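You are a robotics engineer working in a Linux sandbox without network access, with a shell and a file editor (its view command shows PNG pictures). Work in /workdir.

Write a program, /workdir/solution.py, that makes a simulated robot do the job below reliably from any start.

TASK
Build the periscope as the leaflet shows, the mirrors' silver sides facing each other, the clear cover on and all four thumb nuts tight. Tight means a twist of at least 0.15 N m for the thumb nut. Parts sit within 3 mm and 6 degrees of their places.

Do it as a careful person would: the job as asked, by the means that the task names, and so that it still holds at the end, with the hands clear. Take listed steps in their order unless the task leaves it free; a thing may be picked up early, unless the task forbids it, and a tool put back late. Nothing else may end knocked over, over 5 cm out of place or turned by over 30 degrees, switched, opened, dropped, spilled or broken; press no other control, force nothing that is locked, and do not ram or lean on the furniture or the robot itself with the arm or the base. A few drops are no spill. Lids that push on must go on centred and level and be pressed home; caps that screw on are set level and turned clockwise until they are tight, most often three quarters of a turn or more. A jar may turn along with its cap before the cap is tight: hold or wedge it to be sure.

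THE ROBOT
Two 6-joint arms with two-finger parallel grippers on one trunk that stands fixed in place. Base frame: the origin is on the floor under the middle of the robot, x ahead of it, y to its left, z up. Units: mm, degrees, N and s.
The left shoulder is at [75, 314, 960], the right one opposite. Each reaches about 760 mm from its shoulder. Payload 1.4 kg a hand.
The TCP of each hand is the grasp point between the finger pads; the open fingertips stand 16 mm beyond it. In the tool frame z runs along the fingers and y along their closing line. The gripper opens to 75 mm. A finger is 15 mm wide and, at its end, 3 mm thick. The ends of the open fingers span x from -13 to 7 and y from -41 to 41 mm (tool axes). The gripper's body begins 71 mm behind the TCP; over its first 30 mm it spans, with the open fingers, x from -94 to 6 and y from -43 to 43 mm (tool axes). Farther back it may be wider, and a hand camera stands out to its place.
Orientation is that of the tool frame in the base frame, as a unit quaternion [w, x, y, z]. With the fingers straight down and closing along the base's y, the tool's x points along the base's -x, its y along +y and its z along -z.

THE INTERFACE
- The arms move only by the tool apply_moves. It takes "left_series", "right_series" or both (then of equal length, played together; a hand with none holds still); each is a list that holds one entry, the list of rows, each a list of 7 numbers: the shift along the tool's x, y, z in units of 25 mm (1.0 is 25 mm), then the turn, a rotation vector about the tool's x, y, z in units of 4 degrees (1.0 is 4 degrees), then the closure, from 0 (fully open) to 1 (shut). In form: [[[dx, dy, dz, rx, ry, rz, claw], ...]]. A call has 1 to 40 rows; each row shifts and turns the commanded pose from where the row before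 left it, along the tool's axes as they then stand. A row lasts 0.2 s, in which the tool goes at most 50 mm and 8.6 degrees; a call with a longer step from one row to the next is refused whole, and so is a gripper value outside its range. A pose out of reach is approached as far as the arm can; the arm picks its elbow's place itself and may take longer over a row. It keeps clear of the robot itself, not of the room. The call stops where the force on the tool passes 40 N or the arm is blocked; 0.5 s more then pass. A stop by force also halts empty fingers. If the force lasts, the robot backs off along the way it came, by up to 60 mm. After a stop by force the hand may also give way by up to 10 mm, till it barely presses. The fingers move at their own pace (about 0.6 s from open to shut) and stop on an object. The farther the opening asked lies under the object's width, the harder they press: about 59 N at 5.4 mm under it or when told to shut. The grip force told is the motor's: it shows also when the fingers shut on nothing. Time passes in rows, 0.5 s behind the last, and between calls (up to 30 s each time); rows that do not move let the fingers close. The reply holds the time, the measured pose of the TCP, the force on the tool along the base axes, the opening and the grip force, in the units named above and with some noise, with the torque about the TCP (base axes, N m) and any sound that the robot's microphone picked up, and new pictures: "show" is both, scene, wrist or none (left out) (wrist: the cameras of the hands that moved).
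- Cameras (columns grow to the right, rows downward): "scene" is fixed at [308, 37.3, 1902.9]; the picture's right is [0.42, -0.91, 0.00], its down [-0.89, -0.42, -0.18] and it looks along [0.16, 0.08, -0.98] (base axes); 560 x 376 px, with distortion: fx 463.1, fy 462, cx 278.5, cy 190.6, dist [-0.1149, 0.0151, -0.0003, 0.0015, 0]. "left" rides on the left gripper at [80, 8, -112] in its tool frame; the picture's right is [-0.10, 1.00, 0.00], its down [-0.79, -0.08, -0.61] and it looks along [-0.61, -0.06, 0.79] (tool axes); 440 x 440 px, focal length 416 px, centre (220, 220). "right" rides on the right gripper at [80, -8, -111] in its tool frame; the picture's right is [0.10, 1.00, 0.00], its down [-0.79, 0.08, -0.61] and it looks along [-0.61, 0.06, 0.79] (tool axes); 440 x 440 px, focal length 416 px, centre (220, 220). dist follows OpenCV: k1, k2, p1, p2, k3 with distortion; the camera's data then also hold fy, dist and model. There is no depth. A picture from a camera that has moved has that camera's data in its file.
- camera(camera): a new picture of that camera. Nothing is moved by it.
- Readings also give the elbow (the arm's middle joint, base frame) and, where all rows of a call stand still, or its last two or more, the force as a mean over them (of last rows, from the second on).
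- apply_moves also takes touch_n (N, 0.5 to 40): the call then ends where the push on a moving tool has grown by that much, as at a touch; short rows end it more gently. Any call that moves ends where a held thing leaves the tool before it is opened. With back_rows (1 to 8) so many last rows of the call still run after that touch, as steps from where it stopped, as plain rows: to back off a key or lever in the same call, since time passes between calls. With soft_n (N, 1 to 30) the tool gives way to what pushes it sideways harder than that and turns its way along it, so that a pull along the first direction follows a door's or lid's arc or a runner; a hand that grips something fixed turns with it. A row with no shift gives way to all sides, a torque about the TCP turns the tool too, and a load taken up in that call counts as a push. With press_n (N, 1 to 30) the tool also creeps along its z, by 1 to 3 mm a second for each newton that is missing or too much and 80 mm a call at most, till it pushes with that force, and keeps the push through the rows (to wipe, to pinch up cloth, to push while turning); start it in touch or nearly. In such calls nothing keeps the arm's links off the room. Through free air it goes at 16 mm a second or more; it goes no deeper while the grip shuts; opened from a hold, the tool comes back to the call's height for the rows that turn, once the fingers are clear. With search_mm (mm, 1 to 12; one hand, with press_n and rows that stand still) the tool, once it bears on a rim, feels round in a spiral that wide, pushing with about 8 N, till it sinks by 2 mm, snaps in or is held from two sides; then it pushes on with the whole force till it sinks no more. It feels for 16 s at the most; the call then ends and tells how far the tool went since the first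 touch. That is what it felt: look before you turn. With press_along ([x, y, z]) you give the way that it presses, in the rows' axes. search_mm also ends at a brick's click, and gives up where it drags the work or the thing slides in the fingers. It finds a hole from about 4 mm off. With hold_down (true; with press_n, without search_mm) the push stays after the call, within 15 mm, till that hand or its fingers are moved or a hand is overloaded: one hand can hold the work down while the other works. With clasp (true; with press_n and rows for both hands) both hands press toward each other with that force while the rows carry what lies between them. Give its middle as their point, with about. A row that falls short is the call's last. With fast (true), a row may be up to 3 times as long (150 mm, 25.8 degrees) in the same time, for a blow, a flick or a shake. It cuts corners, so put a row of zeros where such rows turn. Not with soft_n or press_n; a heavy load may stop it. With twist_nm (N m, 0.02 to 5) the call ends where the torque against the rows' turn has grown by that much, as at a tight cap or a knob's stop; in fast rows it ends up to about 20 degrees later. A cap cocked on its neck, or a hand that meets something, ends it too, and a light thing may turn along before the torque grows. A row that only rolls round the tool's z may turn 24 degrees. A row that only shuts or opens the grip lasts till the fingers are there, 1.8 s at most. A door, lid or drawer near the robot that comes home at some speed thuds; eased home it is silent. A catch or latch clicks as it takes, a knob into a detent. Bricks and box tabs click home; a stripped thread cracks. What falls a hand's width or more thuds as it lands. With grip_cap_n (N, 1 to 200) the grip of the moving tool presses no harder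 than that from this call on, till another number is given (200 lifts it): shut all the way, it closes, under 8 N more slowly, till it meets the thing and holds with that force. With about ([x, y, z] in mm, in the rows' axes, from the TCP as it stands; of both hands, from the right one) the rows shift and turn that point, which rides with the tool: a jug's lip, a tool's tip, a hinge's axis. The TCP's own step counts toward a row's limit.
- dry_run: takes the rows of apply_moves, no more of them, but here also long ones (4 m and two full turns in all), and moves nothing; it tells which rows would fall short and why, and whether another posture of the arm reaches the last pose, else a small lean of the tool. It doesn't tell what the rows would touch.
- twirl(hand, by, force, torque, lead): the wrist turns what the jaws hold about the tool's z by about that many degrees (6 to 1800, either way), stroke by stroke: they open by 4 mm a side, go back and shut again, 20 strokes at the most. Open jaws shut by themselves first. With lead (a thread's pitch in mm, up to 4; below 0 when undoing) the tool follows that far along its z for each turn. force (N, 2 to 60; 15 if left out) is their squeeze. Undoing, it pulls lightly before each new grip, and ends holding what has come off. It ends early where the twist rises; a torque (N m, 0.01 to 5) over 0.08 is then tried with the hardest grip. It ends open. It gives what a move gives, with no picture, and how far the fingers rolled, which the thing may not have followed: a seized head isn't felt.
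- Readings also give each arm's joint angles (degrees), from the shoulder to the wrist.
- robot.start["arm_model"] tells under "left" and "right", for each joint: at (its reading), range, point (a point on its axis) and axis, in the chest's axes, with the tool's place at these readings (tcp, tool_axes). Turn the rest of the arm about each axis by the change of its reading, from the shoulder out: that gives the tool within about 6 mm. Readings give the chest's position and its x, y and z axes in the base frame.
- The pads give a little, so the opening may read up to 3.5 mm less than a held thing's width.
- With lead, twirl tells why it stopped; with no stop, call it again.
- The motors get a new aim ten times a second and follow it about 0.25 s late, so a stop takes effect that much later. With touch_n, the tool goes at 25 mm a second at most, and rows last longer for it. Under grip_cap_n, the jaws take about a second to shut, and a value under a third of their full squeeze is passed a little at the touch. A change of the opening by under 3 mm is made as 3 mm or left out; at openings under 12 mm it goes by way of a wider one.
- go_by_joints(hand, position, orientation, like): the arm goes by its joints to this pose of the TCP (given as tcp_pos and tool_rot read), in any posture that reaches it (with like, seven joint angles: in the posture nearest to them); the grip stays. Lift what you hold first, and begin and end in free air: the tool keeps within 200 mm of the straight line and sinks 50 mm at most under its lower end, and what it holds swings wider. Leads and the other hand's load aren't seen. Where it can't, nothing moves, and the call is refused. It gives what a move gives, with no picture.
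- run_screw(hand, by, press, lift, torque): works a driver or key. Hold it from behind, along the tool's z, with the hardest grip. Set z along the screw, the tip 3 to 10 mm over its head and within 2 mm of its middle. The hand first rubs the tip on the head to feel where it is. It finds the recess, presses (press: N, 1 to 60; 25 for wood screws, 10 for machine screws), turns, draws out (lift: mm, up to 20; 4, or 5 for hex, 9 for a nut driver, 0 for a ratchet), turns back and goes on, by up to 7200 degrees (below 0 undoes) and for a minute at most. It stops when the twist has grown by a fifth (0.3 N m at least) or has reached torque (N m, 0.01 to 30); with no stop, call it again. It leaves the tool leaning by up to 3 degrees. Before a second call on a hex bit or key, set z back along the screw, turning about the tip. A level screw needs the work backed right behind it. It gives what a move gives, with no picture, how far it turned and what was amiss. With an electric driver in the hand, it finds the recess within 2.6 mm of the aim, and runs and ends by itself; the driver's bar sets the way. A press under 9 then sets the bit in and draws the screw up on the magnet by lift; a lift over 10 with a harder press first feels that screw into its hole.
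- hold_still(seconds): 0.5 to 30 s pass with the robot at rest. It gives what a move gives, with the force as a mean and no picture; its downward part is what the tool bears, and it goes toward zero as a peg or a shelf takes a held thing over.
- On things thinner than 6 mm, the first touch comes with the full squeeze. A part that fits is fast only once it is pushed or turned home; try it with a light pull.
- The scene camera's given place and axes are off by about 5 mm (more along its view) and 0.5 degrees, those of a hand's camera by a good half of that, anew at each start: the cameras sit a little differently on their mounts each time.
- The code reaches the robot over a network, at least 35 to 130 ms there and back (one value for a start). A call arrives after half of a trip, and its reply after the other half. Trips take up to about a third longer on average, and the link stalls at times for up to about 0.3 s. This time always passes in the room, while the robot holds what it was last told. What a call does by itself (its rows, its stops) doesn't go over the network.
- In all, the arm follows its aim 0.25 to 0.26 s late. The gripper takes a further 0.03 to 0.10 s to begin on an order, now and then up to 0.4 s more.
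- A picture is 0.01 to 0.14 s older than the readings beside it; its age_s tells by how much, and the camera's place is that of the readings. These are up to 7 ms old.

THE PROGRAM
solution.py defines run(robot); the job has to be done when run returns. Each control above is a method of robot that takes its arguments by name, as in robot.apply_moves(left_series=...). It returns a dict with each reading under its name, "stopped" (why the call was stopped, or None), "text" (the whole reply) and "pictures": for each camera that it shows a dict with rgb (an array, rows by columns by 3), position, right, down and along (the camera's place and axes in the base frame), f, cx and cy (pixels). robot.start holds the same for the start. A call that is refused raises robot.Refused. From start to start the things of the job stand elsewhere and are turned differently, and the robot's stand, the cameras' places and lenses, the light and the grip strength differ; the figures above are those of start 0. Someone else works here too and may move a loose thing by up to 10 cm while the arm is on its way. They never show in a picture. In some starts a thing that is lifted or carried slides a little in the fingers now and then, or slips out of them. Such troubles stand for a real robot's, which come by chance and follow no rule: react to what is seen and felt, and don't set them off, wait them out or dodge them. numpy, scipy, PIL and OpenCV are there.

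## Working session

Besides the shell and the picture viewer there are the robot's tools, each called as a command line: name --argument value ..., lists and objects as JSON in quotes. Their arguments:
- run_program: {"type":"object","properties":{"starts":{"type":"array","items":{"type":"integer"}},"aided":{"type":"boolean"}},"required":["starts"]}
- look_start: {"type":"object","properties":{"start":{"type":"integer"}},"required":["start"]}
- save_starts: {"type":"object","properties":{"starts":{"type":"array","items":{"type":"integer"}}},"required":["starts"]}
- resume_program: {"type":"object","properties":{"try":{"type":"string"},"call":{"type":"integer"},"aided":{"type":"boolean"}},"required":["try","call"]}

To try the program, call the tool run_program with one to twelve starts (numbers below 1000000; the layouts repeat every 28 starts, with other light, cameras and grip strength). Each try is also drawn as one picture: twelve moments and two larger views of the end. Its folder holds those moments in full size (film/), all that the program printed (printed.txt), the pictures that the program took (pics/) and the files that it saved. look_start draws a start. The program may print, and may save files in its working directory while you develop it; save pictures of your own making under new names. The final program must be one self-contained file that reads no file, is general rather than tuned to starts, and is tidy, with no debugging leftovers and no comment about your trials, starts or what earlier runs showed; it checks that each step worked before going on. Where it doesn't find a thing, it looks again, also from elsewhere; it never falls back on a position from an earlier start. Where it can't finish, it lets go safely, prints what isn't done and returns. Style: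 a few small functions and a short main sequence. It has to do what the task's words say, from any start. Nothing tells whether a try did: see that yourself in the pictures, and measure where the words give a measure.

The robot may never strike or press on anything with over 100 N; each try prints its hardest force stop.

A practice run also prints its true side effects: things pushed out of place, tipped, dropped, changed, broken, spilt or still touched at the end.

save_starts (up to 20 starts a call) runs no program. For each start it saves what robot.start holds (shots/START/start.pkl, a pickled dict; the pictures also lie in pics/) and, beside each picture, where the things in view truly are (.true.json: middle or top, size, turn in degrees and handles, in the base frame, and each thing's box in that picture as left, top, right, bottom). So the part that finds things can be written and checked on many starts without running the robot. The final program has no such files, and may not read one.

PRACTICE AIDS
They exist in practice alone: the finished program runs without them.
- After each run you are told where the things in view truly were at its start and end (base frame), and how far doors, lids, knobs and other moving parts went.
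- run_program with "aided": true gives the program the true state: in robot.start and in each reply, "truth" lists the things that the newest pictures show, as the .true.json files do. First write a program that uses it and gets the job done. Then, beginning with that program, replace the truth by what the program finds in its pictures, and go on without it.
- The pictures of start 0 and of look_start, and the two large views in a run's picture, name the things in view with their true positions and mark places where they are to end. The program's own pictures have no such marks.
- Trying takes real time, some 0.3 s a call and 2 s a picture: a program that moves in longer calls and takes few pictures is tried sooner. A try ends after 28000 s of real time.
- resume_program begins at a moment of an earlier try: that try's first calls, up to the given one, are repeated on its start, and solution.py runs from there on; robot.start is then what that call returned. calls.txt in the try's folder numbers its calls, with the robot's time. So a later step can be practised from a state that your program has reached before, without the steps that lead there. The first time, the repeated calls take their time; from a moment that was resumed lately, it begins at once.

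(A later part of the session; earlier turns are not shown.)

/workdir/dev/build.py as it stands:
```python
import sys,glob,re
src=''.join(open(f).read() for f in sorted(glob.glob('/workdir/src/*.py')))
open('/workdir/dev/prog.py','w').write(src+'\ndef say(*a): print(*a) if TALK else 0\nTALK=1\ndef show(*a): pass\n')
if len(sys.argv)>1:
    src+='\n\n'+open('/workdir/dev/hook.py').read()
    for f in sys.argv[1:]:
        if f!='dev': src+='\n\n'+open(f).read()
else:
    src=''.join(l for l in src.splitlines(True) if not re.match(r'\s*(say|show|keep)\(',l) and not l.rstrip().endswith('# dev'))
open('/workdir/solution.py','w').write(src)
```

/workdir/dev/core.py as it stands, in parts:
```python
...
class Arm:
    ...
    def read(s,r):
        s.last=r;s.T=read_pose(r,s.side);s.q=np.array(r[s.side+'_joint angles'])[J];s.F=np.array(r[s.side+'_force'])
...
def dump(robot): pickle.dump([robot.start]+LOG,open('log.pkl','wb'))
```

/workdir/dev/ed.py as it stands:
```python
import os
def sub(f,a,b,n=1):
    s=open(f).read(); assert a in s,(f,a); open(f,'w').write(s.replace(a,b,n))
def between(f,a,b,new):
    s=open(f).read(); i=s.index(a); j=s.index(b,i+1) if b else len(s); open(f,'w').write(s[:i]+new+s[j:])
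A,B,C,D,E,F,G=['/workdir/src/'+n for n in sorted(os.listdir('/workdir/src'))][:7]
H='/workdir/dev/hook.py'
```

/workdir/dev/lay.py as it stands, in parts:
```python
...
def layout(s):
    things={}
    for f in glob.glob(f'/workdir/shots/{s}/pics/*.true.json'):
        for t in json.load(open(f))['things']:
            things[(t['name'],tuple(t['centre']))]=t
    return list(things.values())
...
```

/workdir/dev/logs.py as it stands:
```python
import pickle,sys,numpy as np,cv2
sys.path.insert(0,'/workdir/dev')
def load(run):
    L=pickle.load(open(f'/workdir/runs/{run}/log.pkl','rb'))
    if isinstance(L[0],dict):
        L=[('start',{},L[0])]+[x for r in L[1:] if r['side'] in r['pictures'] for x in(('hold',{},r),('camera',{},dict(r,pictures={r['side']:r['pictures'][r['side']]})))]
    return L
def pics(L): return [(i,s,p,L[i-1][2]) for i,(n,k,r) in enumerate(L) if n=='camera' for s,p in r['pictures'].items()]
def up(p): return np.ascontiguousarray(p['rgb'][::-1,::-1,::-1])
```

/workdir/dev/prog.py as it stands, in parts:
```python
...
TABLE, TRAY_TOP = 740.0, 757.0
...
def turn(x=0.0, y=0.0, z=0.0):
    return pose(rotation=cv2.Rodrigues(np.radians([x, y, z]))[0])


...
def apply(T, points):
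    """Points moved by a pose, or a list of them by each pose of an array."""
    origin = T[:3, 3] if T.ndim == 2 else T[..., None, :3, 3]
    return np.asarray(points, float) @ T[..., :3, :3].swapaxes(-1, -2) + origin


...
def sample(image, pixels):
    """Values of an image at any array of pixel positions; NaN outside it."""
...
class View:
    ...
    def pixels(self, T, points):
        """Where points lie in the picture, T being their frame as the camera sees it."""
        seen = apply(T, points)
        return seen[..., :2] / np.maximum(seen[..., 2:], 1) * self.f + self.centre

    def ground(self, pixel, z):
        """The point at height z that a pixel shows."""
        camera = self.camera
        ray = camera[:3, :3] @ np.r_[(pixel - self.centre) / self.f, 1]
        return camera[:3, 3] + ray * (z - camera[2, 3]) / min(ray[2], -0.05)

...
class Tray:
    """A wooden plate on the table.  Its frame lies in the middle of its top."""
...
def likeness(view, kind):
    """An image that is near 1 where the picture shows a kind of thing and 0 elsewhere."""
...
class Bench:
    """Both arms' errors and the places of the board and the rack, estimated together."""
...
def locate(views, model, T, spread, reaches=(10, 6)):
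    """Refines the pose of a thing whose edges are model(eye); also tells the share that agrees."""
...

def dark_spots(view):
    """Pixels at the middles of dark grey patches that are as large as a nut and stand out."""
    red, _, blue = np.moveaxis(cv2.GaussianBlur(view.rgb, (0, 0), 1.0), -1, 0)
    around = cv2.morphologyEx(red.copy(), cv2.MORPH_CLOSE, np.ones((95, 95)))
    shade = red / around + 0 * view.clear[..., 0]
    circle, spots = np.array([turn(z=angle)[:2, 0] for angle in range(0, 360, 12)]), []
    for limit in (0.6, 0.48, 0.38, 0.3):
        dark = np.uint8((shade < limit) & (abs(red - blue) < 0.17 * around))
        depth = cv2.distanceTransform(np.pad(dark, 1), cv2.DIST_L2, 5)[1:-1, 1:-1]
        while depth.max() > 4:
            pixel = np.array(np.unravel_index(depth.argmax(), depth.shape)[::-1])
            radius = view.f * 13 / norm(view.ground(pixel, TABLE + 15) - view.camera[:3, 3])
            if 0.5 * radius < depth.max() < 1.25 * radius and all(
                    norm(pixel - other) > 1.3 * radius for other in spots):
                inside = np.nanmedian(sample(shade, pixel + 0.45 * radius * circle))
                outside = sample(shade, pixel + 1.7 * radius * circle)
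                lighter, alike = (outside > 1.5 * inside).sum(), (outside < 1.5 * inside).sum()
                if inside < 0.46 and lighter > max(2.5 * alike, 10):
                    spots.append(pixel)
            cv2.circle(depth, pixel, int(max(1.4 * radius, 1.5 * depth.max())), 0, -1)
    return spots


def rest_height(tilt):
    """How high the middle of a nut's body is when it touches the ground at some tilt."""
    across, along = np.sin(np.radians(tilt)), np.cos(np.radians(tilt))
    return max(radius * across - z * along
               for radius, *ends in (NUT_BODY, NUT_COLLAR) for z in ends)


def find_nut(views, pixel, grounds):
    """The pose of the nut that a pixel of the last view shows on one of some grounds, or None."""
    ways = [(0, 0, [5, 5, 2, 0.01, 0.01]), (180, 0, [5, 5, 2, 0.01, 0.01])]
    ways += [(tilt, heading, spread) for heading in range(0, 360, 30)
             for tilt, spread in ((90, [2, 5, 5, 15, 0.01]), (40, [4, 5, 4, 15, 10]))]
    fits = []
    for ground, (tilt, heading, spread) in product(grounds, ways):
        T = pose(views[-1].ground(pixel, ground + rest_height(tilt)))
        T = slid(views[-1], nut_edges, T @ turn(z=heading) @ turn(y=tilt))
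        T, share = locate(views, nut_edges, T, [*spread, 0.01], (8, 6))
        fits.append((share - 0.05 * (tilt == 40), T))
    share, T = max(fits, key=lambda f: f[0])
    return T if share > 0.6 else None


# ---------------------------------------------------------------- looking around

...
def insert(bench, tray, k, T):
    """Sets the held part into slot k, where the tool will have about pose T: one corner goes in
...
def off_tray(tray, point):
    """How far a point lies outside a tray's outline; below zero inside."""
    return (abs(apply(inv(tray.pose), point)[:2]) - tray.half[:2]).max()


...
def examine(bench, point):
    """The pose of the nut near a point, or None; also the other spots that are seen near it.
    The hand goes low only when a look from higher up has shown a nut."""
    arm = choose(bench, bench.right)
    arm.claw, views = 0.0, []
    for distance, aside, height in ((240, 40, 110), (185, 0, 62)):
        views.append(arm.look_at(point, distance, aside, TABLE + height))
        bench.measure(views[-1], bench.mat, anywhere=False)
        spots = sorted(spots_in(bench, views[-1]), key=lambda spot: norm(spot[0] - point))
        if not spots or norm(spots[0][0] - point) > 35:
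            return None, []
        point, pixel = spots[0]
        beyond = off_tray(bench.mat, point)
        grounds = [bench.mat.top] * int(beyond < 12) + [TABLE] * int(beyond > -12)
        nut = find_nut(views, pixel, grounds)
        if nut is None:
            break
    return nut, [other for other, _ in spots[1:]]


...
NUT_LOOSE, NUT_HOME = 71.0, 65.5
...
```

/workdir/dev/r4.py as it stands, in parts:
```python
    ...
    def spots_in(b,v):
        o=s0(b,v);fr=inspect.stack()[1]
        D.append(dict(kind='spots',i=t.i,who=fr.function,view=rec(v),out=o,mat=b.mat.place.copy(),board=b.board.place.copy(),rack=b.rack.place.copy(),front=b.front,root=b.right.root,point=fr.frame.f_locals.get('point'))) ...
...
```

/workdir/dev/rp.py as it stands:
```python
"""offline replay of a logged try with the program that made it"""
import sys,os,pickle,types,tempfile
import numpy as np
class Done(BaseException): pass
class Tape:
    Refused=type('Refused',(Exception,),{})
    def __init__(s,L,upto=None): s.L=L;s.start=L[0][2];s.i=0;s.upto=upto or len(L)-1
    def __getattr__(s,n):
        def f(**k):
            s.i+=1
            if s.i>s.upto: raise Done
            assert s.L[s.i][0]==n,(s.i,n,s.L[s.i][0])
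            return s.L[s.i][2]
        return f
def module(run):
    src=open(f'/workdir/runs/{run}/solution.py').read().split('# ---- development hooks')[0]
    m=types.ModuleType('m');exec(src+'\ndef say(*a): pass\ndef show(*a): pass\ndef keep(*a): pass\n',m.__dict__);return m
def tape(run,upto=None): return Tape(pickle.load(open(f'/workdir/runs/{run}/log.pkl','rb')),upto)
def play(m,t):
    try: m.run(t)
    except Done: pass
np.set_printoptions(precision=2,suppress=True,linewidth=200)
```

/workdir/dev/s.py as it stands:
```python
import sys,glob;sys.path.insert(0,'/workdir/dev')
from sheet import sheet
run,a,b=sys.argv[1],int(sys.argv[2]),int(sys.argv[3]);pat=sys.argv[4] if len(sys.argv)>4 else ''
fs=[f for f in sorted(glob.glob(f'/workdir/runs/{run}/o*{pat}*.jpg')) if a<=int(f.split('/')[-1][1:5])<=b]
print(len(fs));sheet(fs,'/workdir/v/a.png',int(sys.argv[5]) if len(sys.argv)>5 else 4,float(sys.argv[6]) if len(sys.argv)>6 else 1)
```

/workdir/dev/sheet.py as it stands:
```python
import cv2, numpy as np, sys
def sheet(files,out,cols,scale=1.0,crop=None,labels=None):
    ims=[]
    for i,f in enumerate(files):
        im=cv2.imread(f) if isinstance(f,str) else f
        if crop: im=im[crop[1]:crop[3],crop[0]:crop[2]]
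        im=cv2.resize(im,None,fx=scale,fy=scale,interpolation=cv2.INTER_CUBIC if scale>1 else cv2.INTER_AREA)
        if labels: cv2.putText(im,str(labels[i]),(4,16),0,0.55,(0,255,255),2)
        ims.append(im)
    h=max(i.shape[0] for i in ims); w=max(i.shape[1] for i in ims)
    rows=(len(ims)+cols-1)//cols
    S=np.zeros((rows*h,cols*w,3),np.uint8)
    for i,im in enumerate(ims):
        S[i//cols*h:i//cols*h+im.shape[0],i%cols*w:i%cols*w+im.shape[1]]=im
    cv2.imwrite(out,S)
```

```bash
cd /workdir/dev; cat > n5.py <<'E'
from replay import *
import glob
from sheet import sheet
P.TALK=0
class V(View):
    camera=None
    def __init__(s,d):
        s.rgb=d['rgb'].astype(np.float32)*d['balance'];s.clear=s.rgb.copy();s.clear[d['mask']]=np.nan
        s.camera,s.f,s.centre=d['camera'],d['f'],d['centre']
def cands(view,limits=(0.72,0.6,0.48,0.38,0.3)):
    red, _, blue = np.moveaxis(cv2.GaussianBlur(view.rgb, (0, 0), 1.0), -1, 0)
    around = cv2.morphologyEx(red.copy(), cv2.MORPH_CLOSE, np.ones((95, 95)))
    shade = red / around + 0 * view.clear[..., 0]
    circle, spots = np.array([turn(z=angle)[:2, 0] for angle in range(0, 360, 12)]), []
    for limit in limits:
        dark = np.uint8((shade < limit) & (abs(red - blue) < 0.17 * around))
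        depth = cv2.distanceTransform(np.pad(dark, 1), cv2.DIST_L2, 5)[1:-1, 1:-1]
        while depth.max() > 4:
            pixel = np.array(np.unravel_index(depth.argmax(), depth.shape)[::-1])
            radius = view.f * 13 / norm(view.ground(pixel, TABLE + 15) - view.camera[:3, 3])
            if 0.3 * radius < depth.max() < 1.6 * radius:
                inside = np.nanmedian(sample(shade, pixel + 0.45 * radius * circle))
                outside = sample(shade, pixel + 1.7 * radius * circle)
                spots.append((pixel,limit,depth.max()/radius,inside,(outside > 1.5 * inside).sum(), (outside < 1.5 * inside).sum(),radius))
            cv2.circle(depth, pixel, int(max(1.4 * radius, 1.5 * depth.max())), 0, -1)
    return spots
if __name__=='__main__':
    D=pickle.load(open('/tmp/nuts_022_start73.pkl','rb'))
    for d in D:
        if d['i'] in (632,635,940) and d['who']=='examine' or d['i']==931:
            v=V(d['view'])
            for c in cands(v):
                p=v.ground(c[0],762)
                if norm(p[:2]-[381,-268])<25: print(d['i'],p[:2].round(),c[0],np.array(c[1:]))
E
python n5.py
```

```text
632 [ 382. -267.] [215 188] [ 0.72  1.04  0.38 24.    6.   21.64]
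632 [ 367. -253.] [251 191] [ 0.72  0.37  0.55 15.   15.   21.49]
632 [ 382. -267.] [215 188] [ 0.6   1.04  0.38 24.    6.   21.64]
632 [ 363. -283.] [223 151] [ 0.6   0.35  0.55 17.   13.   22.83]
632 [ 367. -255.] [248 189] [ 0.6   0.31  0.57 15.   15.   21.57]
632 [ 381. -268.] [215 186] [ 0.48  1.01  0.38 25.    5.   21.71]
632 [ 371. -272.] [224 173] [ 0.38  0.32  0.39 21.    9.   22.15]
635 [ 383. -266.] [219 185] [ 0.72  1.05  0.44 21.    9.   27.64]
635 [ 361. -260.] [246 144] [ 0.72  0.33  0.52 16.   14.   29.25]
635 [ 383. -266.] [219 185] [ 0.6   1.04  0.44 21.    9.   27.64]
635 [ 362. -265.] [232 144] [ 0.6   0.3   0.49 19.   11.   29.28]
635 [ 381. -267.] [220 180] [ 0.48  1.01  0.43 21.    9.   27.86]
931 [ 382. -268.] [236 137] [ 0.72  1.02  0.4  21.    9.   14.65]
931 [ 362. -269.] [240 115] [ 0.72  0.71  0.48 19.   11.   15.  ]
931 [ 364. -250.] [261 120] [ 0.72  0.39  0.53 17.   13.   14.87]
931 [ 382. -268.] [236 137] [ 0.6   1.02  0.4  21.    9.   14.65]
931 [ 362. -271.] [237 115] [ 0.6   0.4   0.48 17.   13.   15.01]
931 [ 383. -268.] [236 138] [ 0.48  0.97  0.4  21.    9.   14.63]
931 [ 385. -268.] [235 140] [ 0.38  0.34  0.41 22.    8.   14.6 ]
931 [ 380. -270.] [296  86] [ 0.72  1.09  0.36 23.    7.   15.18]
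931 [ 362. -275.] [293  62] [ 0.72  0.79  0.5  14.   16.   15.48]
931 [ 365. -254.] [320  67] [ 0.72  0.43  0.54 15.   15.   15.26]
931 [ 380. -270.] [296  86] [ 0.6   1.09  0.36 23.    7.   15.18]
931 [ 363. -279.] [287  63] [ 0.6   0.45  0.49 17.   13.   15.5 ]
931 [ 366. -254.] [320  68] [ 0.6   0.38  0.56 15.   15.   15.24]
931 [ 380. -270.] [296  86] [ 0.48  1.07  0.36 23.    7.   15.18]
931 [ 377. -272.] [294  82] [ 0.38  0.93  0.36 26.    4.   15.25]
940 [ 383. -267.] [212 184] [ 0.72  1.04  0.45 21.    9.   27.58]
940 [ 357. -276.] [203 129] [ 0.72  0.44  0.57 18.   12.   29.64]
940 [ 361. -259.] [241 145] [ 0.72  0.34  0.52 16.   14.   29.1 ]
940 [ 383. -267.] [212 184] [ 0.6   1.04  0.45 21.    9.   27.58]
940 [ 362. -266.] [224 143] [ 0.6   0.3   0.49 19.   11.   29.2 ]
940 [ 380. -267.] [213 178] [ 0.48  1.01  0.44 19.   11.   27.84]
```

```bash
cd /workdir/dev; cat > n6.py <<'E'
from n5 import *
import sys
rows=[]
def feats(view,pixel,radius):
    red=cv2.GaussianBlur(view.rgb,(0,0),1.0)[...,0]+0*view.clear[...,0]
    circle=np.array([turn(z=a)[:2,0] for a in range(0,360,12)])
    inside=np.nanmedian(sample(red,pixel+0.45*radius*circle))
    out=[]
    for rr in (1.45,1.7):
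        o=sample(red,pixel+rr*radius*circle);n=(~np.isnan(o)).sum()
        out+=[np.nanpercentile(o,15)/inside if n else 0,np.nanpercentile(o,30)/inside if n else 0]
    rs=np.arange(0.6*radius,1.6*radius,1.0)
    a=sample(red,pixel+(rs[:,None,None]-2.5)*circle);b=sample(red,pixel+(rs[:,None,None]+2.5)*circle)
    st=np.nan_to_num(np.log(b/a),nan=-1).max(0);vis=~np.isnan(b).any(0)
    st=st[vis]
    out+=[np.percentile(st,15) if len(st) else 0,np.percentile(st,30) if len(st) else 0,len(st)]
    return out
for f in sorted(glob.glob('/tmp/nuts_*.pkl'))[int(sys.argv[1])::2]:
    D=pickle.load(open(f,'rb'));s=int(f.split('start')[1][:-4])%28
    real=[np.array(t['centre'],float) for t in lay.get(lay.layout(s),'thumb nut')]+[d['nut'][:3,3] for d in D if d.get('nut') is not None and d['nviews']==2]
    for k,d in enumerate(D[:60]):
        v=V(d['view']);got=[]
        board=Tray('b',d['board'],(262,120,17));rack=Tray('r',d['rack'],(260,210,17))
        for c in cands(v):
            p=v.ground(c[0],TABLE+16)
            aside=min(off_tray(board,p),off_tray(rack,p),off_tray(board,v.ground(c[0],TRAY_TOP+NUT_HOME))-8)
            if not(aside>0 and p[0]>d['front']-80 and norm(p-d['root'])<760) or not 0.45<c[2]<1.4: continue
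            dist=min(norm(v.pixels(inv(v.camera),q)-c[0])/c[6] for q in real)
            rows.append((f[10:-4],k,d['who'],c[0],p,dist,*c[1:],*feats(v,c[0],c[6])))
pickle.dump(rows,open(f'/tmp/cand{sys.argv[1]}.pkl','wb'));print(len(rows))
E
python n6.py 0 2>&1 | tail -1 & python n6.py 1 2>&1 | tail -1; wait
cat > n7.py <<'E'
import pickle,numpy as np
from numpy.linalg import norm
np.set_printoptions(precision=2,suppress=True,linewidth=200)
R=pickle.load(open('/tmp/cand0.pkl','rb'))+pickle.load(open('/tmp/cand1.pkl','rb'))
# group per view
G={}
for r in R:
    L=G.setdefault((r[0],r[1]),[])
    for g in L:
        if norm(g[0][3]-r[3])<0.8*r[11]: g.append(r);break
    else: L.append([r])
groups=[g for L in G.values() for g in L]
# cols: 5 dist,6 limit,7 size,8 inside,9 lighter,10 alike,11 radius,12 p15@1.45,13 p30@1.45,14 p15@1.7,15 p30@1.7,16 step15,17 step30,18 n
real=[g for g in groups if min(r[5] for r in g)<0.75];false=[g for g in groups if min(r[5] for r in g)>1.6]
def rate(name,t):
    print(name,'real %d/%d'%(sum(any(t(r) for r in g) for g in real),len(real)),'examine %d/%d'%(sum(any(t(r) for r in g) for g in real if g[0][2]=='examine'),sum(g[0][2]=='examine' for g in real)),'false %d/%d'%(sum(any(t(r) for r in g) for g in false),len(false)))
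sz=lambda r:0.5<r[7]<1.25
if __name__=='__main__':
  rate('now',lambda r:r[6]<.7 and sz(r) and r[8]<.46 and r[9]>max(2.5*r[10],10))
  rate('relaxed',lambda r:sz(r) and r[8]<.55 and r[9]>max(1.5*r[10],10))
  for th in (.05,.1,.15,.2,.25):
    rate(f'step15>{th}',lambda r:sz(r) and r[8]<.6 and r[16]>th and r[18]>10)
  for th in (.15,.2,.25,.3,.35,.4):
    rate(f'step30>{th}',lambda r:sz(r) and r[8]<.6 and r[17]>th and r[18]>10)
  for th in (1.1,1.2,1.3,1.4):
    rate(f'p30>{th}',lambda r:sz(r) and r[8]<.6 and r[13]>th and r[18]>10)
  print(np.percentile([min(r[8] for r in g) for g in real],[1,10,50,90,99,100]))
E
python n7.py
```

```text
3679
4523
now real 920/949 examine 306/315 false 210/3023
relaxed real 941/949 examine 313/315 false 377/3023
step15>0.05 real 942/949 examine 313/315 false 1283/3023
step15>0.1 real 942/949 examine 313/315 false 594/3023
step15>0.15 real 942/949 examine 313/315 false 312/3023
step15>0.2 real 942/949 examine 313/315 false 243/3023
step15>0.25 real 940/949 examine 312/315 false 196/3023
step30>0.15 real 942/949 examine 313/315 false 549/3023
step30>0.2 real 942/949 examine 313/315 false 414/3023
step30>0.25 real 941/949 examine 313/315 false 333/3023
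step30>0.3 real 939/949 examine 311/315 false 280/3023
step30>0.35 real 939/949 examine 311/315 false 229/3023
step30>0.4 real 939/949 examine 311/315 false 191/3023
p30>1.1 real 939/949 examine 312/315 false 1411/3023
p30>1.2 real 939/949 examine 312/315 false 808/3023
p30>1.3 real 938/949 examine 312/315 false 377/3023
p30>1.4 real 931/949 examine 309/315 false 303/3023
[0.15 0.19 0.25 0.38 0.42 0.47]
```

```bash
cd /workdir/dev; cat > n8.py <<'E'
from n7 import *
from n5 import V,sheet,cv2
t=lambda r:sz(r) and r[8]<.55 and r[16]>.2 and r[18]>10
miss=[g for g in real if not any(t(r) for r in g)];fp=[g for g in false if any(t(r) for r in g)]
print(len(miss),len(fp))
import collections
print(collections.Counter((g[0][0][4:],tuple((g[0][4][:2]/60).round().astype(int)*60)) for g in fp).most_common(40))
rng=np.random.default_rng(0);fp=[fp[i] for i in rng.choice(len(fp),41,replace=False)]
C={};ims=[];labs=[]
for g in miss+fp:
    r=g[0]
    if r[0] not in C: C[r[0]]=pickle.load(open(f'/tmp/nuts_{r[0]}.pkl','rb'))
    im=np.pad(C[r[0]][r[1]]['view']['rgb'],((60,60),(60,60),(0,0)));x,y=r[3]+60
    c=im[y-55:y+55,x-55:x+55].copy();cv2.circle(c,(55,55),int(r[11]),(255,0,255),1);ims.append(c[::-1,::-1].copy());labs.append('%d,%d'%tuple(r[4][:2]))
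    if len(ims)<=len(miss): print([np.array(q[6:]) for q in g][0])
sheet(ims,'/workdir/v/a.png',12,1.1,labels=labs)
E
python n8.py 2>&1 | sed 's/np.int64//g' | cut -c1-1500
```

```text
7 238
[(('start73', ((720), (-420))), 23), (('start80', ((720), (-420))), 14), (('start80', ((720), (-480))), 11), (('start34', ((780), (-480))), 10), (('start34', ((720), (-540))), 10), (('start76', ((780), (-420))), 9), (('start41', ((720), (-480))), 8), (('start57', ((780), (-420))), 8), (('start43', ((720), (-480))), 7), (('start83', ((360), (-420))), 7), (('start82', ((360), (-480))), 7), (('start76', ((780), (-360))), 7), (('start83', ((540), (-360))), 6), (('start80', ((780), (-420))), 6), (('start34', ((300), (-480))), 6), (('start57', ((780), (-360))), 6), (('start68', ((720), (-420))), 6), (('start73', ((780), (-420))), 5), (('start82', ((720), (-480))), 5), (('start68', ((660), (-480))), 5), (('start39', ((360), (-360))), 4), (('start57', ((720), (-480))), 4), (('start106', ((720), (-420))), 4), (('start76', ((720), (-480))), 4), (('start43', ((720), (-420))), 3), (('start43', ((780), (-420))), 3), (('start80', ((300), (-240))), 3), (('start41', ((660), (-360))), 3), (('start41', ((780), (-420))), 3), (('start57', ((300), (-360))), 3), (('start43', ((360), (-240))), 2), (('start43', ((600), (-540))), 2), (('start73', ((660), (-360))), 2), (('start73', ((720), (-480))), 2), (('start73', ((720), (-540))), 2), (('start73', ((720), (-360))), 2), (('start34', ((720), (-480))), 2), (('start57', ((300), (-240))), 2), (('start68', ((720), (-480))), 2), (('start76', ((300), (-420))), 2)]
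[ 0.72  0.45  0.35 11.    7.   17.7   0.55  0.7   0.78  1.1   0.33  0.42 18.  ]
[ 0.72  0.5   0.4  23.    1.   14.11  1.53  1.86  1.97  2.09  0.48  0.58 23.  ]
[ 0.72  0.47  0.39 24.    1.   14.07  1.72  2.    1.98  2.2   0.39  0.53 23.  ]
[ 0.72  0.49  0.3  23.    1.   14.19  2.23  2.47  2.63  2.69  0.45  0.64 22.  ]
[ 0.72  1.35  0.31 20.    1.   14.81  1.32  1.44  2.31  2.44  0.73  0.77 21.  ]
[ 0.38  0.48  0.22 30.    0.   24.29  1.92  3.05  2.12  3.68  0.38  0.43 30.  ]
[ 0.72  1.35  0.33 24.    0.   16.15  1.31  1.65  2.19  2.43  0.82  0.87 24.  ]
```

View /workdir/v/a.png

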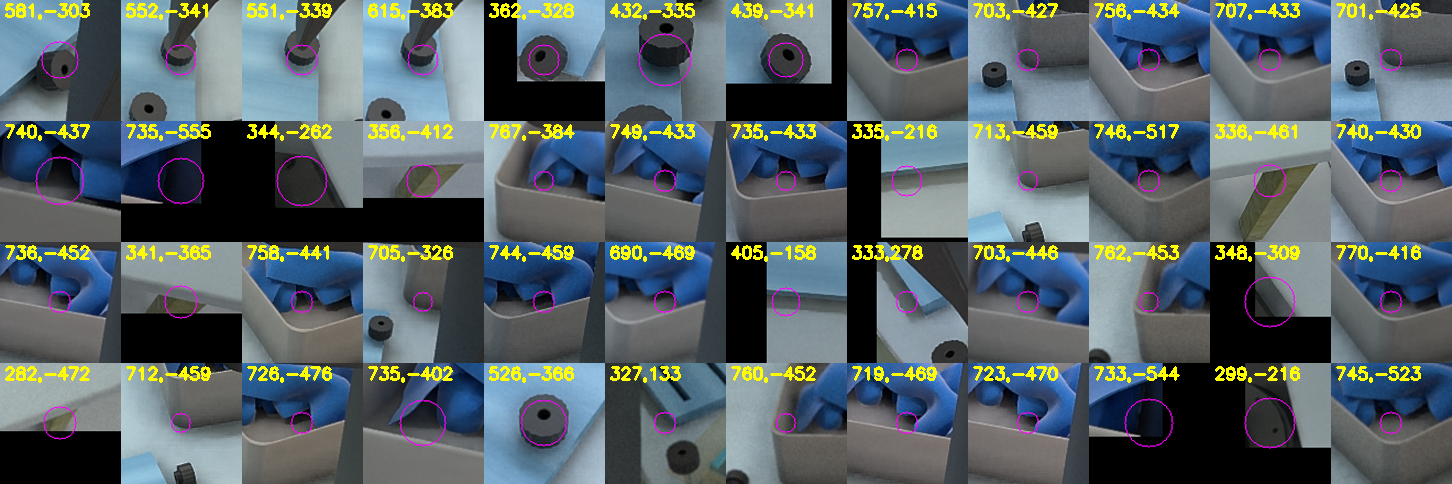

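```bash
cd /workdir/dev; cat > /tmp/t.py <<'E'
from n7 import *
for ins in (.5,.55):
  for th in (.15,.2):
    for k in (1,1.3,1.5):
      rate(f'ins<{ins} step15>{th} k{k}',lambda r:sz(r) and r[8]<ins and r[16]>th and r[9]>max(k*r[10],10))
for th in (.15,.2):
    for k in (1,1.3,1.5):
      rate(f'size.6 ins<.52 step15>{th} k{k}',lambda r:.55<r[7]<1.3 and r[8]<.52 and r[16]>th and r[9]>max(k*r[10],10))
ok=[max(g,key=lambda r:r[16]) for g in real if any(sz(r) for r in g)]
print('step15',np.percentile([r[16] for r in ok],[0,.5,1,5,50]))
print('share lighter',np.percentile([max(r[9]/max(r[9]+r[10],1) for r in g) for g in real],[0,.5,1,5,50]))
E
PYTHONPATH=. python /tmp/t.py
cat > n9.py <<'E'
from n5 import *
P.TALK=0
# shares of find_nut for real and false spots
for f in sorted(glob.glob('/tmp/nuts_*.pkl')):
    D=pickle.load(open(f,'rb'));out=[]
    for k,d in enumerate(D):
        if 'nut' in d:
            views=[V(D[j]['view']) for j in range(k-d['nviews']+1,k+1)]
            if d['nut'] is None: out.append('-');continue
            T,share=locate(views,nut_edges,d['nut'],[1,1,1,1,1,.01],(4,3))
            p=d['nut'][:3,3];out.append('%.2f'%share+('@%d,%d'%tuple(p[:2]) if share<.72 else ''))
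    print(f[10:-4],*out[:44])
E
python n9.py
```

```text
ins<0.5 step15>0.15 k1 real 941/949 examine 313/315 false 246/3023
ins<0.5 step15>0.15 k1.3 real 941/949 examine 313/315 false 246/3023
ins<0.5 step15>0.15 k1.5 real 941/949 examine 313/315 false 243/3023
ins<0.5 step15>0.2 k1 real 941/949 examine 313/315 false 208/3023
ins<0.5 step15>0.2 k1.3 real 941/949 examine 313/315 false 208/3023
ins<0.5 step15>0.2 k1.5 real 941/949 examine 313/315 false 207/3023
ins<0.55 step15>0.15 k1 real 941/949 examine 313/315 false 273/3023
ins<0.55 step15>0.15 k1.3 real 941/949 examine 313/315 false 273/3023
ins<0.55 step15>0.15 k1.5 real 941/949 examine 313/315 false 270/3023
ins<0.55 step15>0.2 k1 real 941/949 examine 313/315 false 223/3023
ins<0.55 step15>0.2 k1.3 real 941/949 examine 313/315 false 223/3023
ins<0.55 step15>0.2 k1.5 real 941/949 examine 313/315 false 222/3023
size.6 ins<.52 step15>0.15 k1 real 936/949 examine 308/315 false 197/3023
size.6 ins<.52 step15>0.15 k1.3 real 936/949 examine 308/315 false 196/3023
size.6 ins<.52 step15>0.15 k1.5 real 936/949 examine 308/315 false 194/3023
size.6 ins<.52 step15>0.2 k1 real 936/949 examine 308/315 false 169/3023
size.6 ins<.52 step15>0.2 k1.3 real 936/949 examine 308/315 false 168/3023
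size.6 ins<.52 step15>0.2 k1.5 real 936/949 examine 308/315 false 168/3023
step15 [0.21 0.31 0.39 0.5  0.76]
share lighter [0.61 0.7  0.7  0.87 1.  ]
018_start33 1.00 0.99 1.00 1.00 0.76 - 0.96 0.96 1.00 0.99 0.96 0.95 0.96 0.97 0.88 0.94 1.00 1.00
018_start34 1.00 1.00 1.00 1.00 1.00 0.99 0.93 0.95 0.99 0.98 1.00 0.99
018_start39 1.00 1.00 0.95 0.97 0.98 0.98 0.81 0.79 0.92 0.89 1.00 1.00
018_start41 1.00 1.00 1.00 0.99 0.95 0.98 0.97 0.97 1.00 1.00 0.77 0.84
018_start43 1.00 0.99 1.00 1.00 0.99 0.99 1.00 0.99 1.00 1.00
020_start57 0.99 0.98 1.00 1.00 0.99 0.99 0.98 1.00 0.98 1.00 0.99 0.97 0.99 1.00 0.96 1.00 1.00 0.87 0.87 1.00 1.00 1.00 1.00
020_start78 1.00 1.00 1.00 1.00 1.00 1.00 1.00 0.99 0.99 0.97 0.95 0.96
020_start82 1.00 0.99 1.00 1.00 1.00 1.00 0.96 0.94 1.00 0.97 1.00 1.00
020_start83 1.00 1.00 0.99 1.00 1.00 1.00 0.60@707,-344 0.86 0.83 1.00 0.99 0.99 0.99
022_start106 1.00 0.99 1.00 1.00 1.00 1.00 1.00 1.00 1.00 0.98 1.00 1.00
022_start64 1.00 1.00 1.00 0.99 1.00 1.00 0.88 0.84 1.00 1.00 0.93 0.96 1.00 1.00
022_start68 1.00 1.00 1.00 0.99 0.97 0.91 0.92 0.99 0.98 1.00 1.00 1.00 0.99 1.00 0.98 1.00 1.00
022_start73 1.00 0.99 0.97 1.00 0.98 1.00 0.99 0.80 0.79 - 1.00 1.00 0.63@752,-434 - - 1.00 - 0.97 - - 0.96 - 0.99 0.60@754,-433 - 0.99 0.99 0.59@755,-433 - 0.99 - 0.96 -
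022_start76 1.00 1.00 1.00 1.00 1.00 0.99 0.97 0.95 1.00 1.00
022_start80 1.00 1.00 0.92 0.93 0.99 0.96 1.00 0.99 1.00 - 0.99 0.99 0.99 0.97 1.00 1.00
```

```bash
cd /workdir/dev; cat > /tmp/e3.py <<'E'
from ed import *
between(F if 'def dark_spots' in open(F).read() else C,'def dark_spots','def rest_height','''def dark_spots(view):
    """Pixels at the middles of dark grey patches as large as a nut and with a sharp outline."""
    red, _, blue = np.moveaxis(cv2.GaussianBlur(view.rgb, (0, 0), 1.0), -1, 0)
    around = cv2.morphologyEx(red.copy(), cv2.MORPH_CLOSE, np.ones((95, 95)))
    shade = (red + 1) / (around + 1) + 0 * view.clear[..., 0]
    circle, spots = np.array([turn(z=angle)[:2, 0] for angle in range(0, 360, 12)]), []

    def stands_out(pixel, radius):
        rays = sample(shade, pixel + np.arange(0.6 * radius, 1.6 * radius)[:, None, None] * circle)
        rays = rays[:, ~np.isnan(rays).any(0)]
        return (rays.shape[1] > 10 and np.percentile((rays[5:] / rays[:-5]).max(0), 15) > 1.2
                and np.nanmedian(sample(shade, pixel + 0.45 * radius * circle)) < 0.55)

    for limit in (0.7, 0.6, 0.48, 0.38, 0.3):
        dark = np.uint8((shade < limit) & (abs(red - blue) < 0.17 * around))
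        depth = cv2.distanceTransform(np.pad(dark, 1), cv2.DIST_L2, 5)[1:-1, 1:-1]
        while depth.max() > 4:
            pixel = np.array(np.unravel_index(depth.argmax(), depth.shape)[::-1])
            radius = view.f * 13 / norm(view.ground(pixel, TABLE + 15) - view.camera[:3, 3])
            new = all(norm(pixel - other) > 1.3 * radius for other in spots)
            if new and 3 < 0.5 * radius < depth.max() < 1.3 * radius and stands_out(pixel, radius):
                spots.append(pixel)
            cv2.circle(depth, pixel, int(max(1.4 * radius, 1.5 * depth.max())), 0, -1)
    return spots


''')
sub(C,'''    share, T = max(fits, key=lambda f: f[0])
    return T if share > 0.6 else None


# ---''' if False else '''    share, T = max(fits, key=lambda f: f[0])
    return T if share > 0.6 else None''','''    share, T = max(fits, key=lambda f: f[0])
    return T if share > 0.66 else None''')
sub(F,'''        if not spots or norm(spots[0][0] - point) > 35:
            return None, []
''','''        if not spots or norm(spots[0][0] - point) > 35:
            spots.insert(0, (point, views[-1].pixels(inv(views[-1].camera), point)))
''')
E
PYTHONPATH=. python /tmp/e3.py; cd ..; python dev/build.py dev; cd dev
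cat > n10.py <<'E'
from n5 import *
import sys
tot=np.zeros(5,int)
for f in sorted(glob.glob('/tmp/nuts_*.pkl'))[int(sys.argv[1])::2]:
    D=pickle.load(open(f,'rb'));s=int(f.split('start')[1][:-4])%28
    real=[np.array(t['centre'],float) for t in lay.get(lay.layout(s),'thumb nut')]+[d['nut'][:3,3] for d in D if d.get('nut') is not None and d['nviews']==2]
    for k,d in enumerate(D[:60]):
        v=V(d['view']);b=R();b.board=Tray('b',d['board'],(262,120,17));b.rack=Tray('r',d['rack'],(260,210,17));b.mat=Tray('m',d['mat'],(270,210,12));b.front=d['front'];b.right=R();b.right.root=d['root']
        new=spots_in(b,v);old=d['out']
        isreal=lambda p:min(norm(v.pixels(inv(v.camera),q)-p[1]) for q in real)<v.f*13/norm(p[0]-v.camera[:3,3])
        lost=[p for p in old if isreal(p) and not any(norm(p[1]-q[1])<15 for q in new)]
        tot+=[sum(map(isreal,old)),sum(map(isreal,new)),sum(not isreal(p) for p in old),sum(not isreal(p) for p in new),len(lost)]
        if lost: print(f[10:-4],k,d['who'],lost)
print('real old,new false old,new lost',tot)
E
python n10.py 0 2>&1 | cut -c1-170 & python n10.py 1 2>&1 | cut -c1-170; wait
```

```text
020_start57 18 examine [(array([ 462.24, -458.93,  750.  ]), array([24, 16]))]
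022_start68 7 look_for_nuts [(array([ 362.42, -421.45,  750.  ]), array([ 94, 157]))]
real old,new false old,new lost [437 436  99  70   2]
022_start80 6 examine [(array([ 374.51, -329.13,  762.  ]), array([224,  16]))]
real old,new false old,new lost [502 520 105  94   1]
```

```bash
cd /workdir/dev; cat > r5.py <<'E'
"""margins of the thresholds"""
from rp import *
import inspect,cv2
for run in sys.argv[1:]:
    m=module(run);t=tape(run);D=[];last=[]
    l0=m.locate;f0=m.fit;r0=m.Bench.register;fm=m.Bench.find_mount;rs=m.red_side;fc=m.find_cover
    def fit(*a,**k):
        o=f0(*a,**k);last[:]=o[2:];return o
    def locate(*a,**k):
        o=l0(*a,**k);D.append((sys._getframe(1).f_code.co_name,t.i,o[1]));return o
    def find_mount(s,v):
        o=fm(s,v);D.append(('mount',t.i,last[0]/last[1]));return o
    def red_side(view,T):
        side = np.sign(m.apply(m.inv(T), view.camera[:3, 3])[1])
        face = [(x, side * 4, z) for x, z in m.product(range(-24, 25, 6), range(0, 22, 4))]
        D.append(('red',t.i,np.nanmean(m.sample(m.likeness(view, "mirror"), view.pixels(m.inv(view.camera) @ T, face)))));return rs(view,T)
    def register(s,view,tray,held=None,guess=None):
        o=r0(s,view,tray,held,guess);D.append(('reg %s %s %s %s'%(tray.name,'cov' if tray.covered else '','guess' if guess is not None else '','held' if held else ''),t.i,last[0]/max(last[1],1),last[0],o[0]>0));return o
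    m.fit=fit;m.locate=locate;m.Bench.register=register;m.Bench.find_mount=find_mount;m.red_side=red_side
    try: play(m,t)
    except AssertionError as e: print('diverged',e)
    pickle.dump(D,open(f'/tmp/marg_{run}.pkl','wb'))
E
(python r5.py 022_start73 022_start76 022_start80 020_start57 020_start82 018_start33 018_start39 020_start75 > /tmp/r4a.out 2>&1 & python r5.py 022_start64 022_start68 022_start106 020_start83 020_start78 018_start41 018_start43 018_start34 > /tmp/r4b.out 2>&1; wait; cat /tmp/r4a.out /tmp/r4b.out | grep -v "^nut\|^The\|fit_\|Not done\|put_rack")
cat > /tmp/t.py <<'E'
import pickle,glob,collections,numpy as np
np.set_printoptions(precision=2,suppress=True,linewidth=200)
G=collections.defaultdict(list)
for f in sorted(glob.glob('/tmp/marg_*.pkl')):
    D=pickle.load(open(f,'rb'));run=f[10:-4].replace('_start','/')
    best={}
    for d in D:
        if d[0] in('<listcomp>','find_cover','find_nut') or 'guess' in d[0]:
            k=(d[0],d[1]);best[k]=max(best.get(k,d),d,key=lambda d:d[2])
        else: G[d[0]].append((d[2],run,d[1],*d[3:]))
    for d in best.values(): G[d[0]].append((d[2],run,d[1],*d[3:]))
for k,v in G.items():
    v.sort()
    if k=='red': print(k,np.array([x[0] for x in v]));continue
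    if 'cover\'s' in k or k=='find_nut': continue
    print(k,len(v),'median %.2f'%v[len(v)//2][0],'|',' '.join('%.2f(%s:%d%s)'%(x[0],x[1],x[2],'' if len(x)<4 else ' n%d%s'%(x[3],'' if x[4] else ' X')) for x in v[:6]))
E
python /tmp/t.py
```

```text
tighten_nut: the nut does not go down, or the board has moved
mount 32 median 0.97 | 0.86(022/80:4) 0.87(020/57:4) 0.87(022/76:4) 0.87(018/41:4) 0.88(022/68:4) 0.90(018/39:4)
reg rack    421 median 0.92 | 0.63(022/76:346 n83) 0.66(022/106:328 n118) 0.67(022/64:293 n116) 0.68(022/68:166 n99) 0.68(020/75:293 n123) 0.69(018/43:353 n93)
red [0. 0. 0. 0. 0. 0. 0. 0. 0. 0. 0. 0. 0. 0. 0. 0. 0. 0. 0. 0. 0. 0. 0. 0. 0. 0. 0. 0. 0. 0. 0. 0. 0. 0. 0. 0. 0. 0. 0. 0. 0. 0. 0. 0. 0. 0. 0. 0. 0. 0. 0. 0. 0. 0. 0. 0. 0. 0. 0. 0. 0. 0. 0. 0.]
reg board    274 median 0.89 | 0.66(018/43:305 n99) 0.68(022/76:300 n94) 0.70(022/64:433 n156) 0.70(020/75:441 n157) 0.72(022/64:395 n155) 0.73(018/39:452 n172)
reg board   held 438 median 0.81 | 0.29(018/39:571 n38 X) 0.35(018/34:319 n72 X) 0.36(022/73:436 n57 X) 0.43(022/73:449 n70) 0.44(022/73:446 n69) 0.44(022/73:433 n63)
seating 128 median 0.98 | 0.77(018/43:200) 0.77(022/64:395) 0.78(020/75:441) 0.83(020/83:409) 0.84(020/82:420) 0.85(022/80:344)
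look_for_cover 16 median 0.92 | 0.83(018/33:445) 0.86(020/83:468) 0.89(020/57:416) 0.89(022/64:468) 0.90(018/41:418) 0.91(018/34:418)
lift_cover 32 median 0.99 | 0.90(018/39:558) 0.94(018/34:422) 0.95(022/76:420) 0.97(020/78:467) 0.97(018/33:449) 0.98(018/43:423)
reg board cov   736 median 0.63 | 0.00(020/78:1499 n0 X) 0.00(020/78:1502 n0 X) 0.00(020/78:1508 n0 X) 0.00(020/78:1511 n0 X) 0.00(020/78:1514 n0 X) 0.00(020/78:1517 n0 X)
fit_cover 15 median 0.95 | 0.84(018/39:600) 0.87(022/73:462) 0.89(022/76:450) 0.91(018/41:458) 0.91(020/57:456) 0.94(018/34:454)
take_nut 96 median 0.97 | 0.59(018/33:1020) 0.68(020/82:1034) 0.69(018/33:967) 0.72(018/33:993) 0.72(020/78:795) 0.73(020/83:853)
reg board cov  held 281 median 0.64 | 0.00(020/78:1462 n0 X) 0.00(020/78:1468 n0 X) 0.00(020/78:1471 n0 X) 0.00(020/78:1474 n0 X) 0.00(020/78:1477 n0 X) 0.00(020/78:1480 n0 X)
nut_height 407 median 0.97 | 0.18(018/34:789) 0.70(018/39:675) 0.84(020/83:627) 0.85(020/83:608) 0.86(022/73:546) 0.88(018/39:880)
reg rack  guess  16 median 0.77 | 0.70(022/80:7 n281) 0.75(020/82:7 n261) 0.75(022/73:7 n274) 0.75(018/39:7 n184) 0.76(018/43:7 n277) 0.76(022/64:7 n307)
reg board  guess  47 median 0.21 | 0.11(020/82:20 n51 X) 0.12(018/43:20 n71 X) 0.13(022/76:20 n77 X) 0.13(022/106:44 n61 X) 0.13(022/106:32 n75 X) 0.13(018/41:20 n66 X)
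find_cover 16 median 0.91 | 0.87(018/33:58) 0.88(022/64:58) 0.89(020/57:58) 0.89(020/75:58) 0.89(018/34:60) 0.89(022/80:61)
reg board cov guess  38 median 0.10 | 0.03(020/78:1586 n8 X) 0.04(020/78:1553 n10 X) 0.05(020/78:1511 n12 X) 0.05(020/78:1595 n13 X) 0.05(020/78:1547 n13 X) 0.06(020/78:1589 n15 X)
reg board cov guess held 17 median 0.18 | 0.03(020/78:1474 n9 X) 0.06(020/78:1462 n15 X) 0.06(020/78:1480 n10 X) 0.06(020/78:1465 n9 X) 0.13(020/78:1172 n38 X) 0.14(020/78:1458 n44 X)
```

```bash
cd /workdir/dev; cat >> /tmp/t.py <<'E'
print()
for k in ('reg board cov  ','reg board cov  held','reg board   held','reg board cov guess ','reg board cov guess held','reg board  guess held'):
    v=[x for x in G[k] if not(x[1]=='020/78' and x[2]>1130)]
    print(k,len(v),' '.join('%.2f(%s:%d n%d%s)'%(x[0],x[1],x[2],x[3],'' if x[4] else ' X') for x in v[:14]))
v=sorted(G['reg board  guess '],key=lambda x:-x[0]);print(' '.join('%.2f(%s:%d n%d%s)'%(x[0],x[1],x[2],x[3],'' if x[4] else ' X') for x in v[10:28]))
E
python /tmp/t.py | tail -7; cd ..; python dev/s.py 022_start73 430 450 board 4 0.9
```

```text
reg board cov   694 0.35(018/39:697 n51 X) 0.37(022/64:1198 n52) 0.39(022/64:1184 n54) 0.40(018/39:1316 n44 X) 0.40(022/68:1095 n61) 0.40(018/39:1345 n44) 0.40(022/64:1170 n57) 0.41(022/64:1156 n59) 0.41(018/43:1190 n65) 0.42(020/83:1169 n63) 0.42(018/41:1168 n50) 0.42(022/68:844 n58) 0.42(022/68:1142 n58) 0.43(018/39:1376 n49)
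reg board cov  held 230 0.32(022/80:808 n50) 0.46(022/80:811 n62) 0.48(022/106:1078 n66) 0.48(020/83:718 n97) 0.50(022/68:795 n88) 0.50(022/68:806 n75) 0.50(022/76:491 n73) 0.50(018/39:844 n148) 0.50(022/80:814 n61) 0.51(022/106:1072 n122) 0.52(020/78:1125 n107) 0.52(020/83:721 n72) 0.52(022/73:499 n118) 0.53(022/73:508 n84)
reg board   held 438 0.29(018/39:571 n38 X) 0.35(018/34:319 n72 X) 0.36(022/73:436 n57 X) 0.43(022/73:449 n70) 0.44(022/73:446 n69) 0.44(022/73:433 n63) 0.46(022/68:419 n68) 0.47(022/64:488 n71) 0.48(022/73:443 n71) 0.49(020/82:445 n93) 0.49(022/64:485 n76) 0.49(020/83:492 n78) 0.49(018/39:579 n63) 0.49(020/57:439 n72)
reg board cov guess  2 0.14(018/39:697 n17 X) 0.19(018/39:1316 n22 X)
reg board cov guess held 0 
reg board  guess held 0 
0.92(018/41:23 n353) 0.92(022/64:23 n481) 0.90(018/43:23 n323) 0.90(022/68:23 n421) 0.89(020/75:23 n380) 0.89(022/76:23 n344) 0.49(022/106:23 n196 X) 0.47(018/39:35 n105 X) 0.43(022/106:38 n170 X) 0.42(022/106:35 n75 X) 0.27(018/39:26 n123 X) 0.26(018/39:20 n127 X) 0.21(018/33:20 n105 X) 0.21(022/73:20 n118 X) 0.21(022/80:23 n102 X) 0.20(020/57:20 n110 X) 0.20(022/80:20 n114 X) 0.20(018/39:23 n105 X)
6
```

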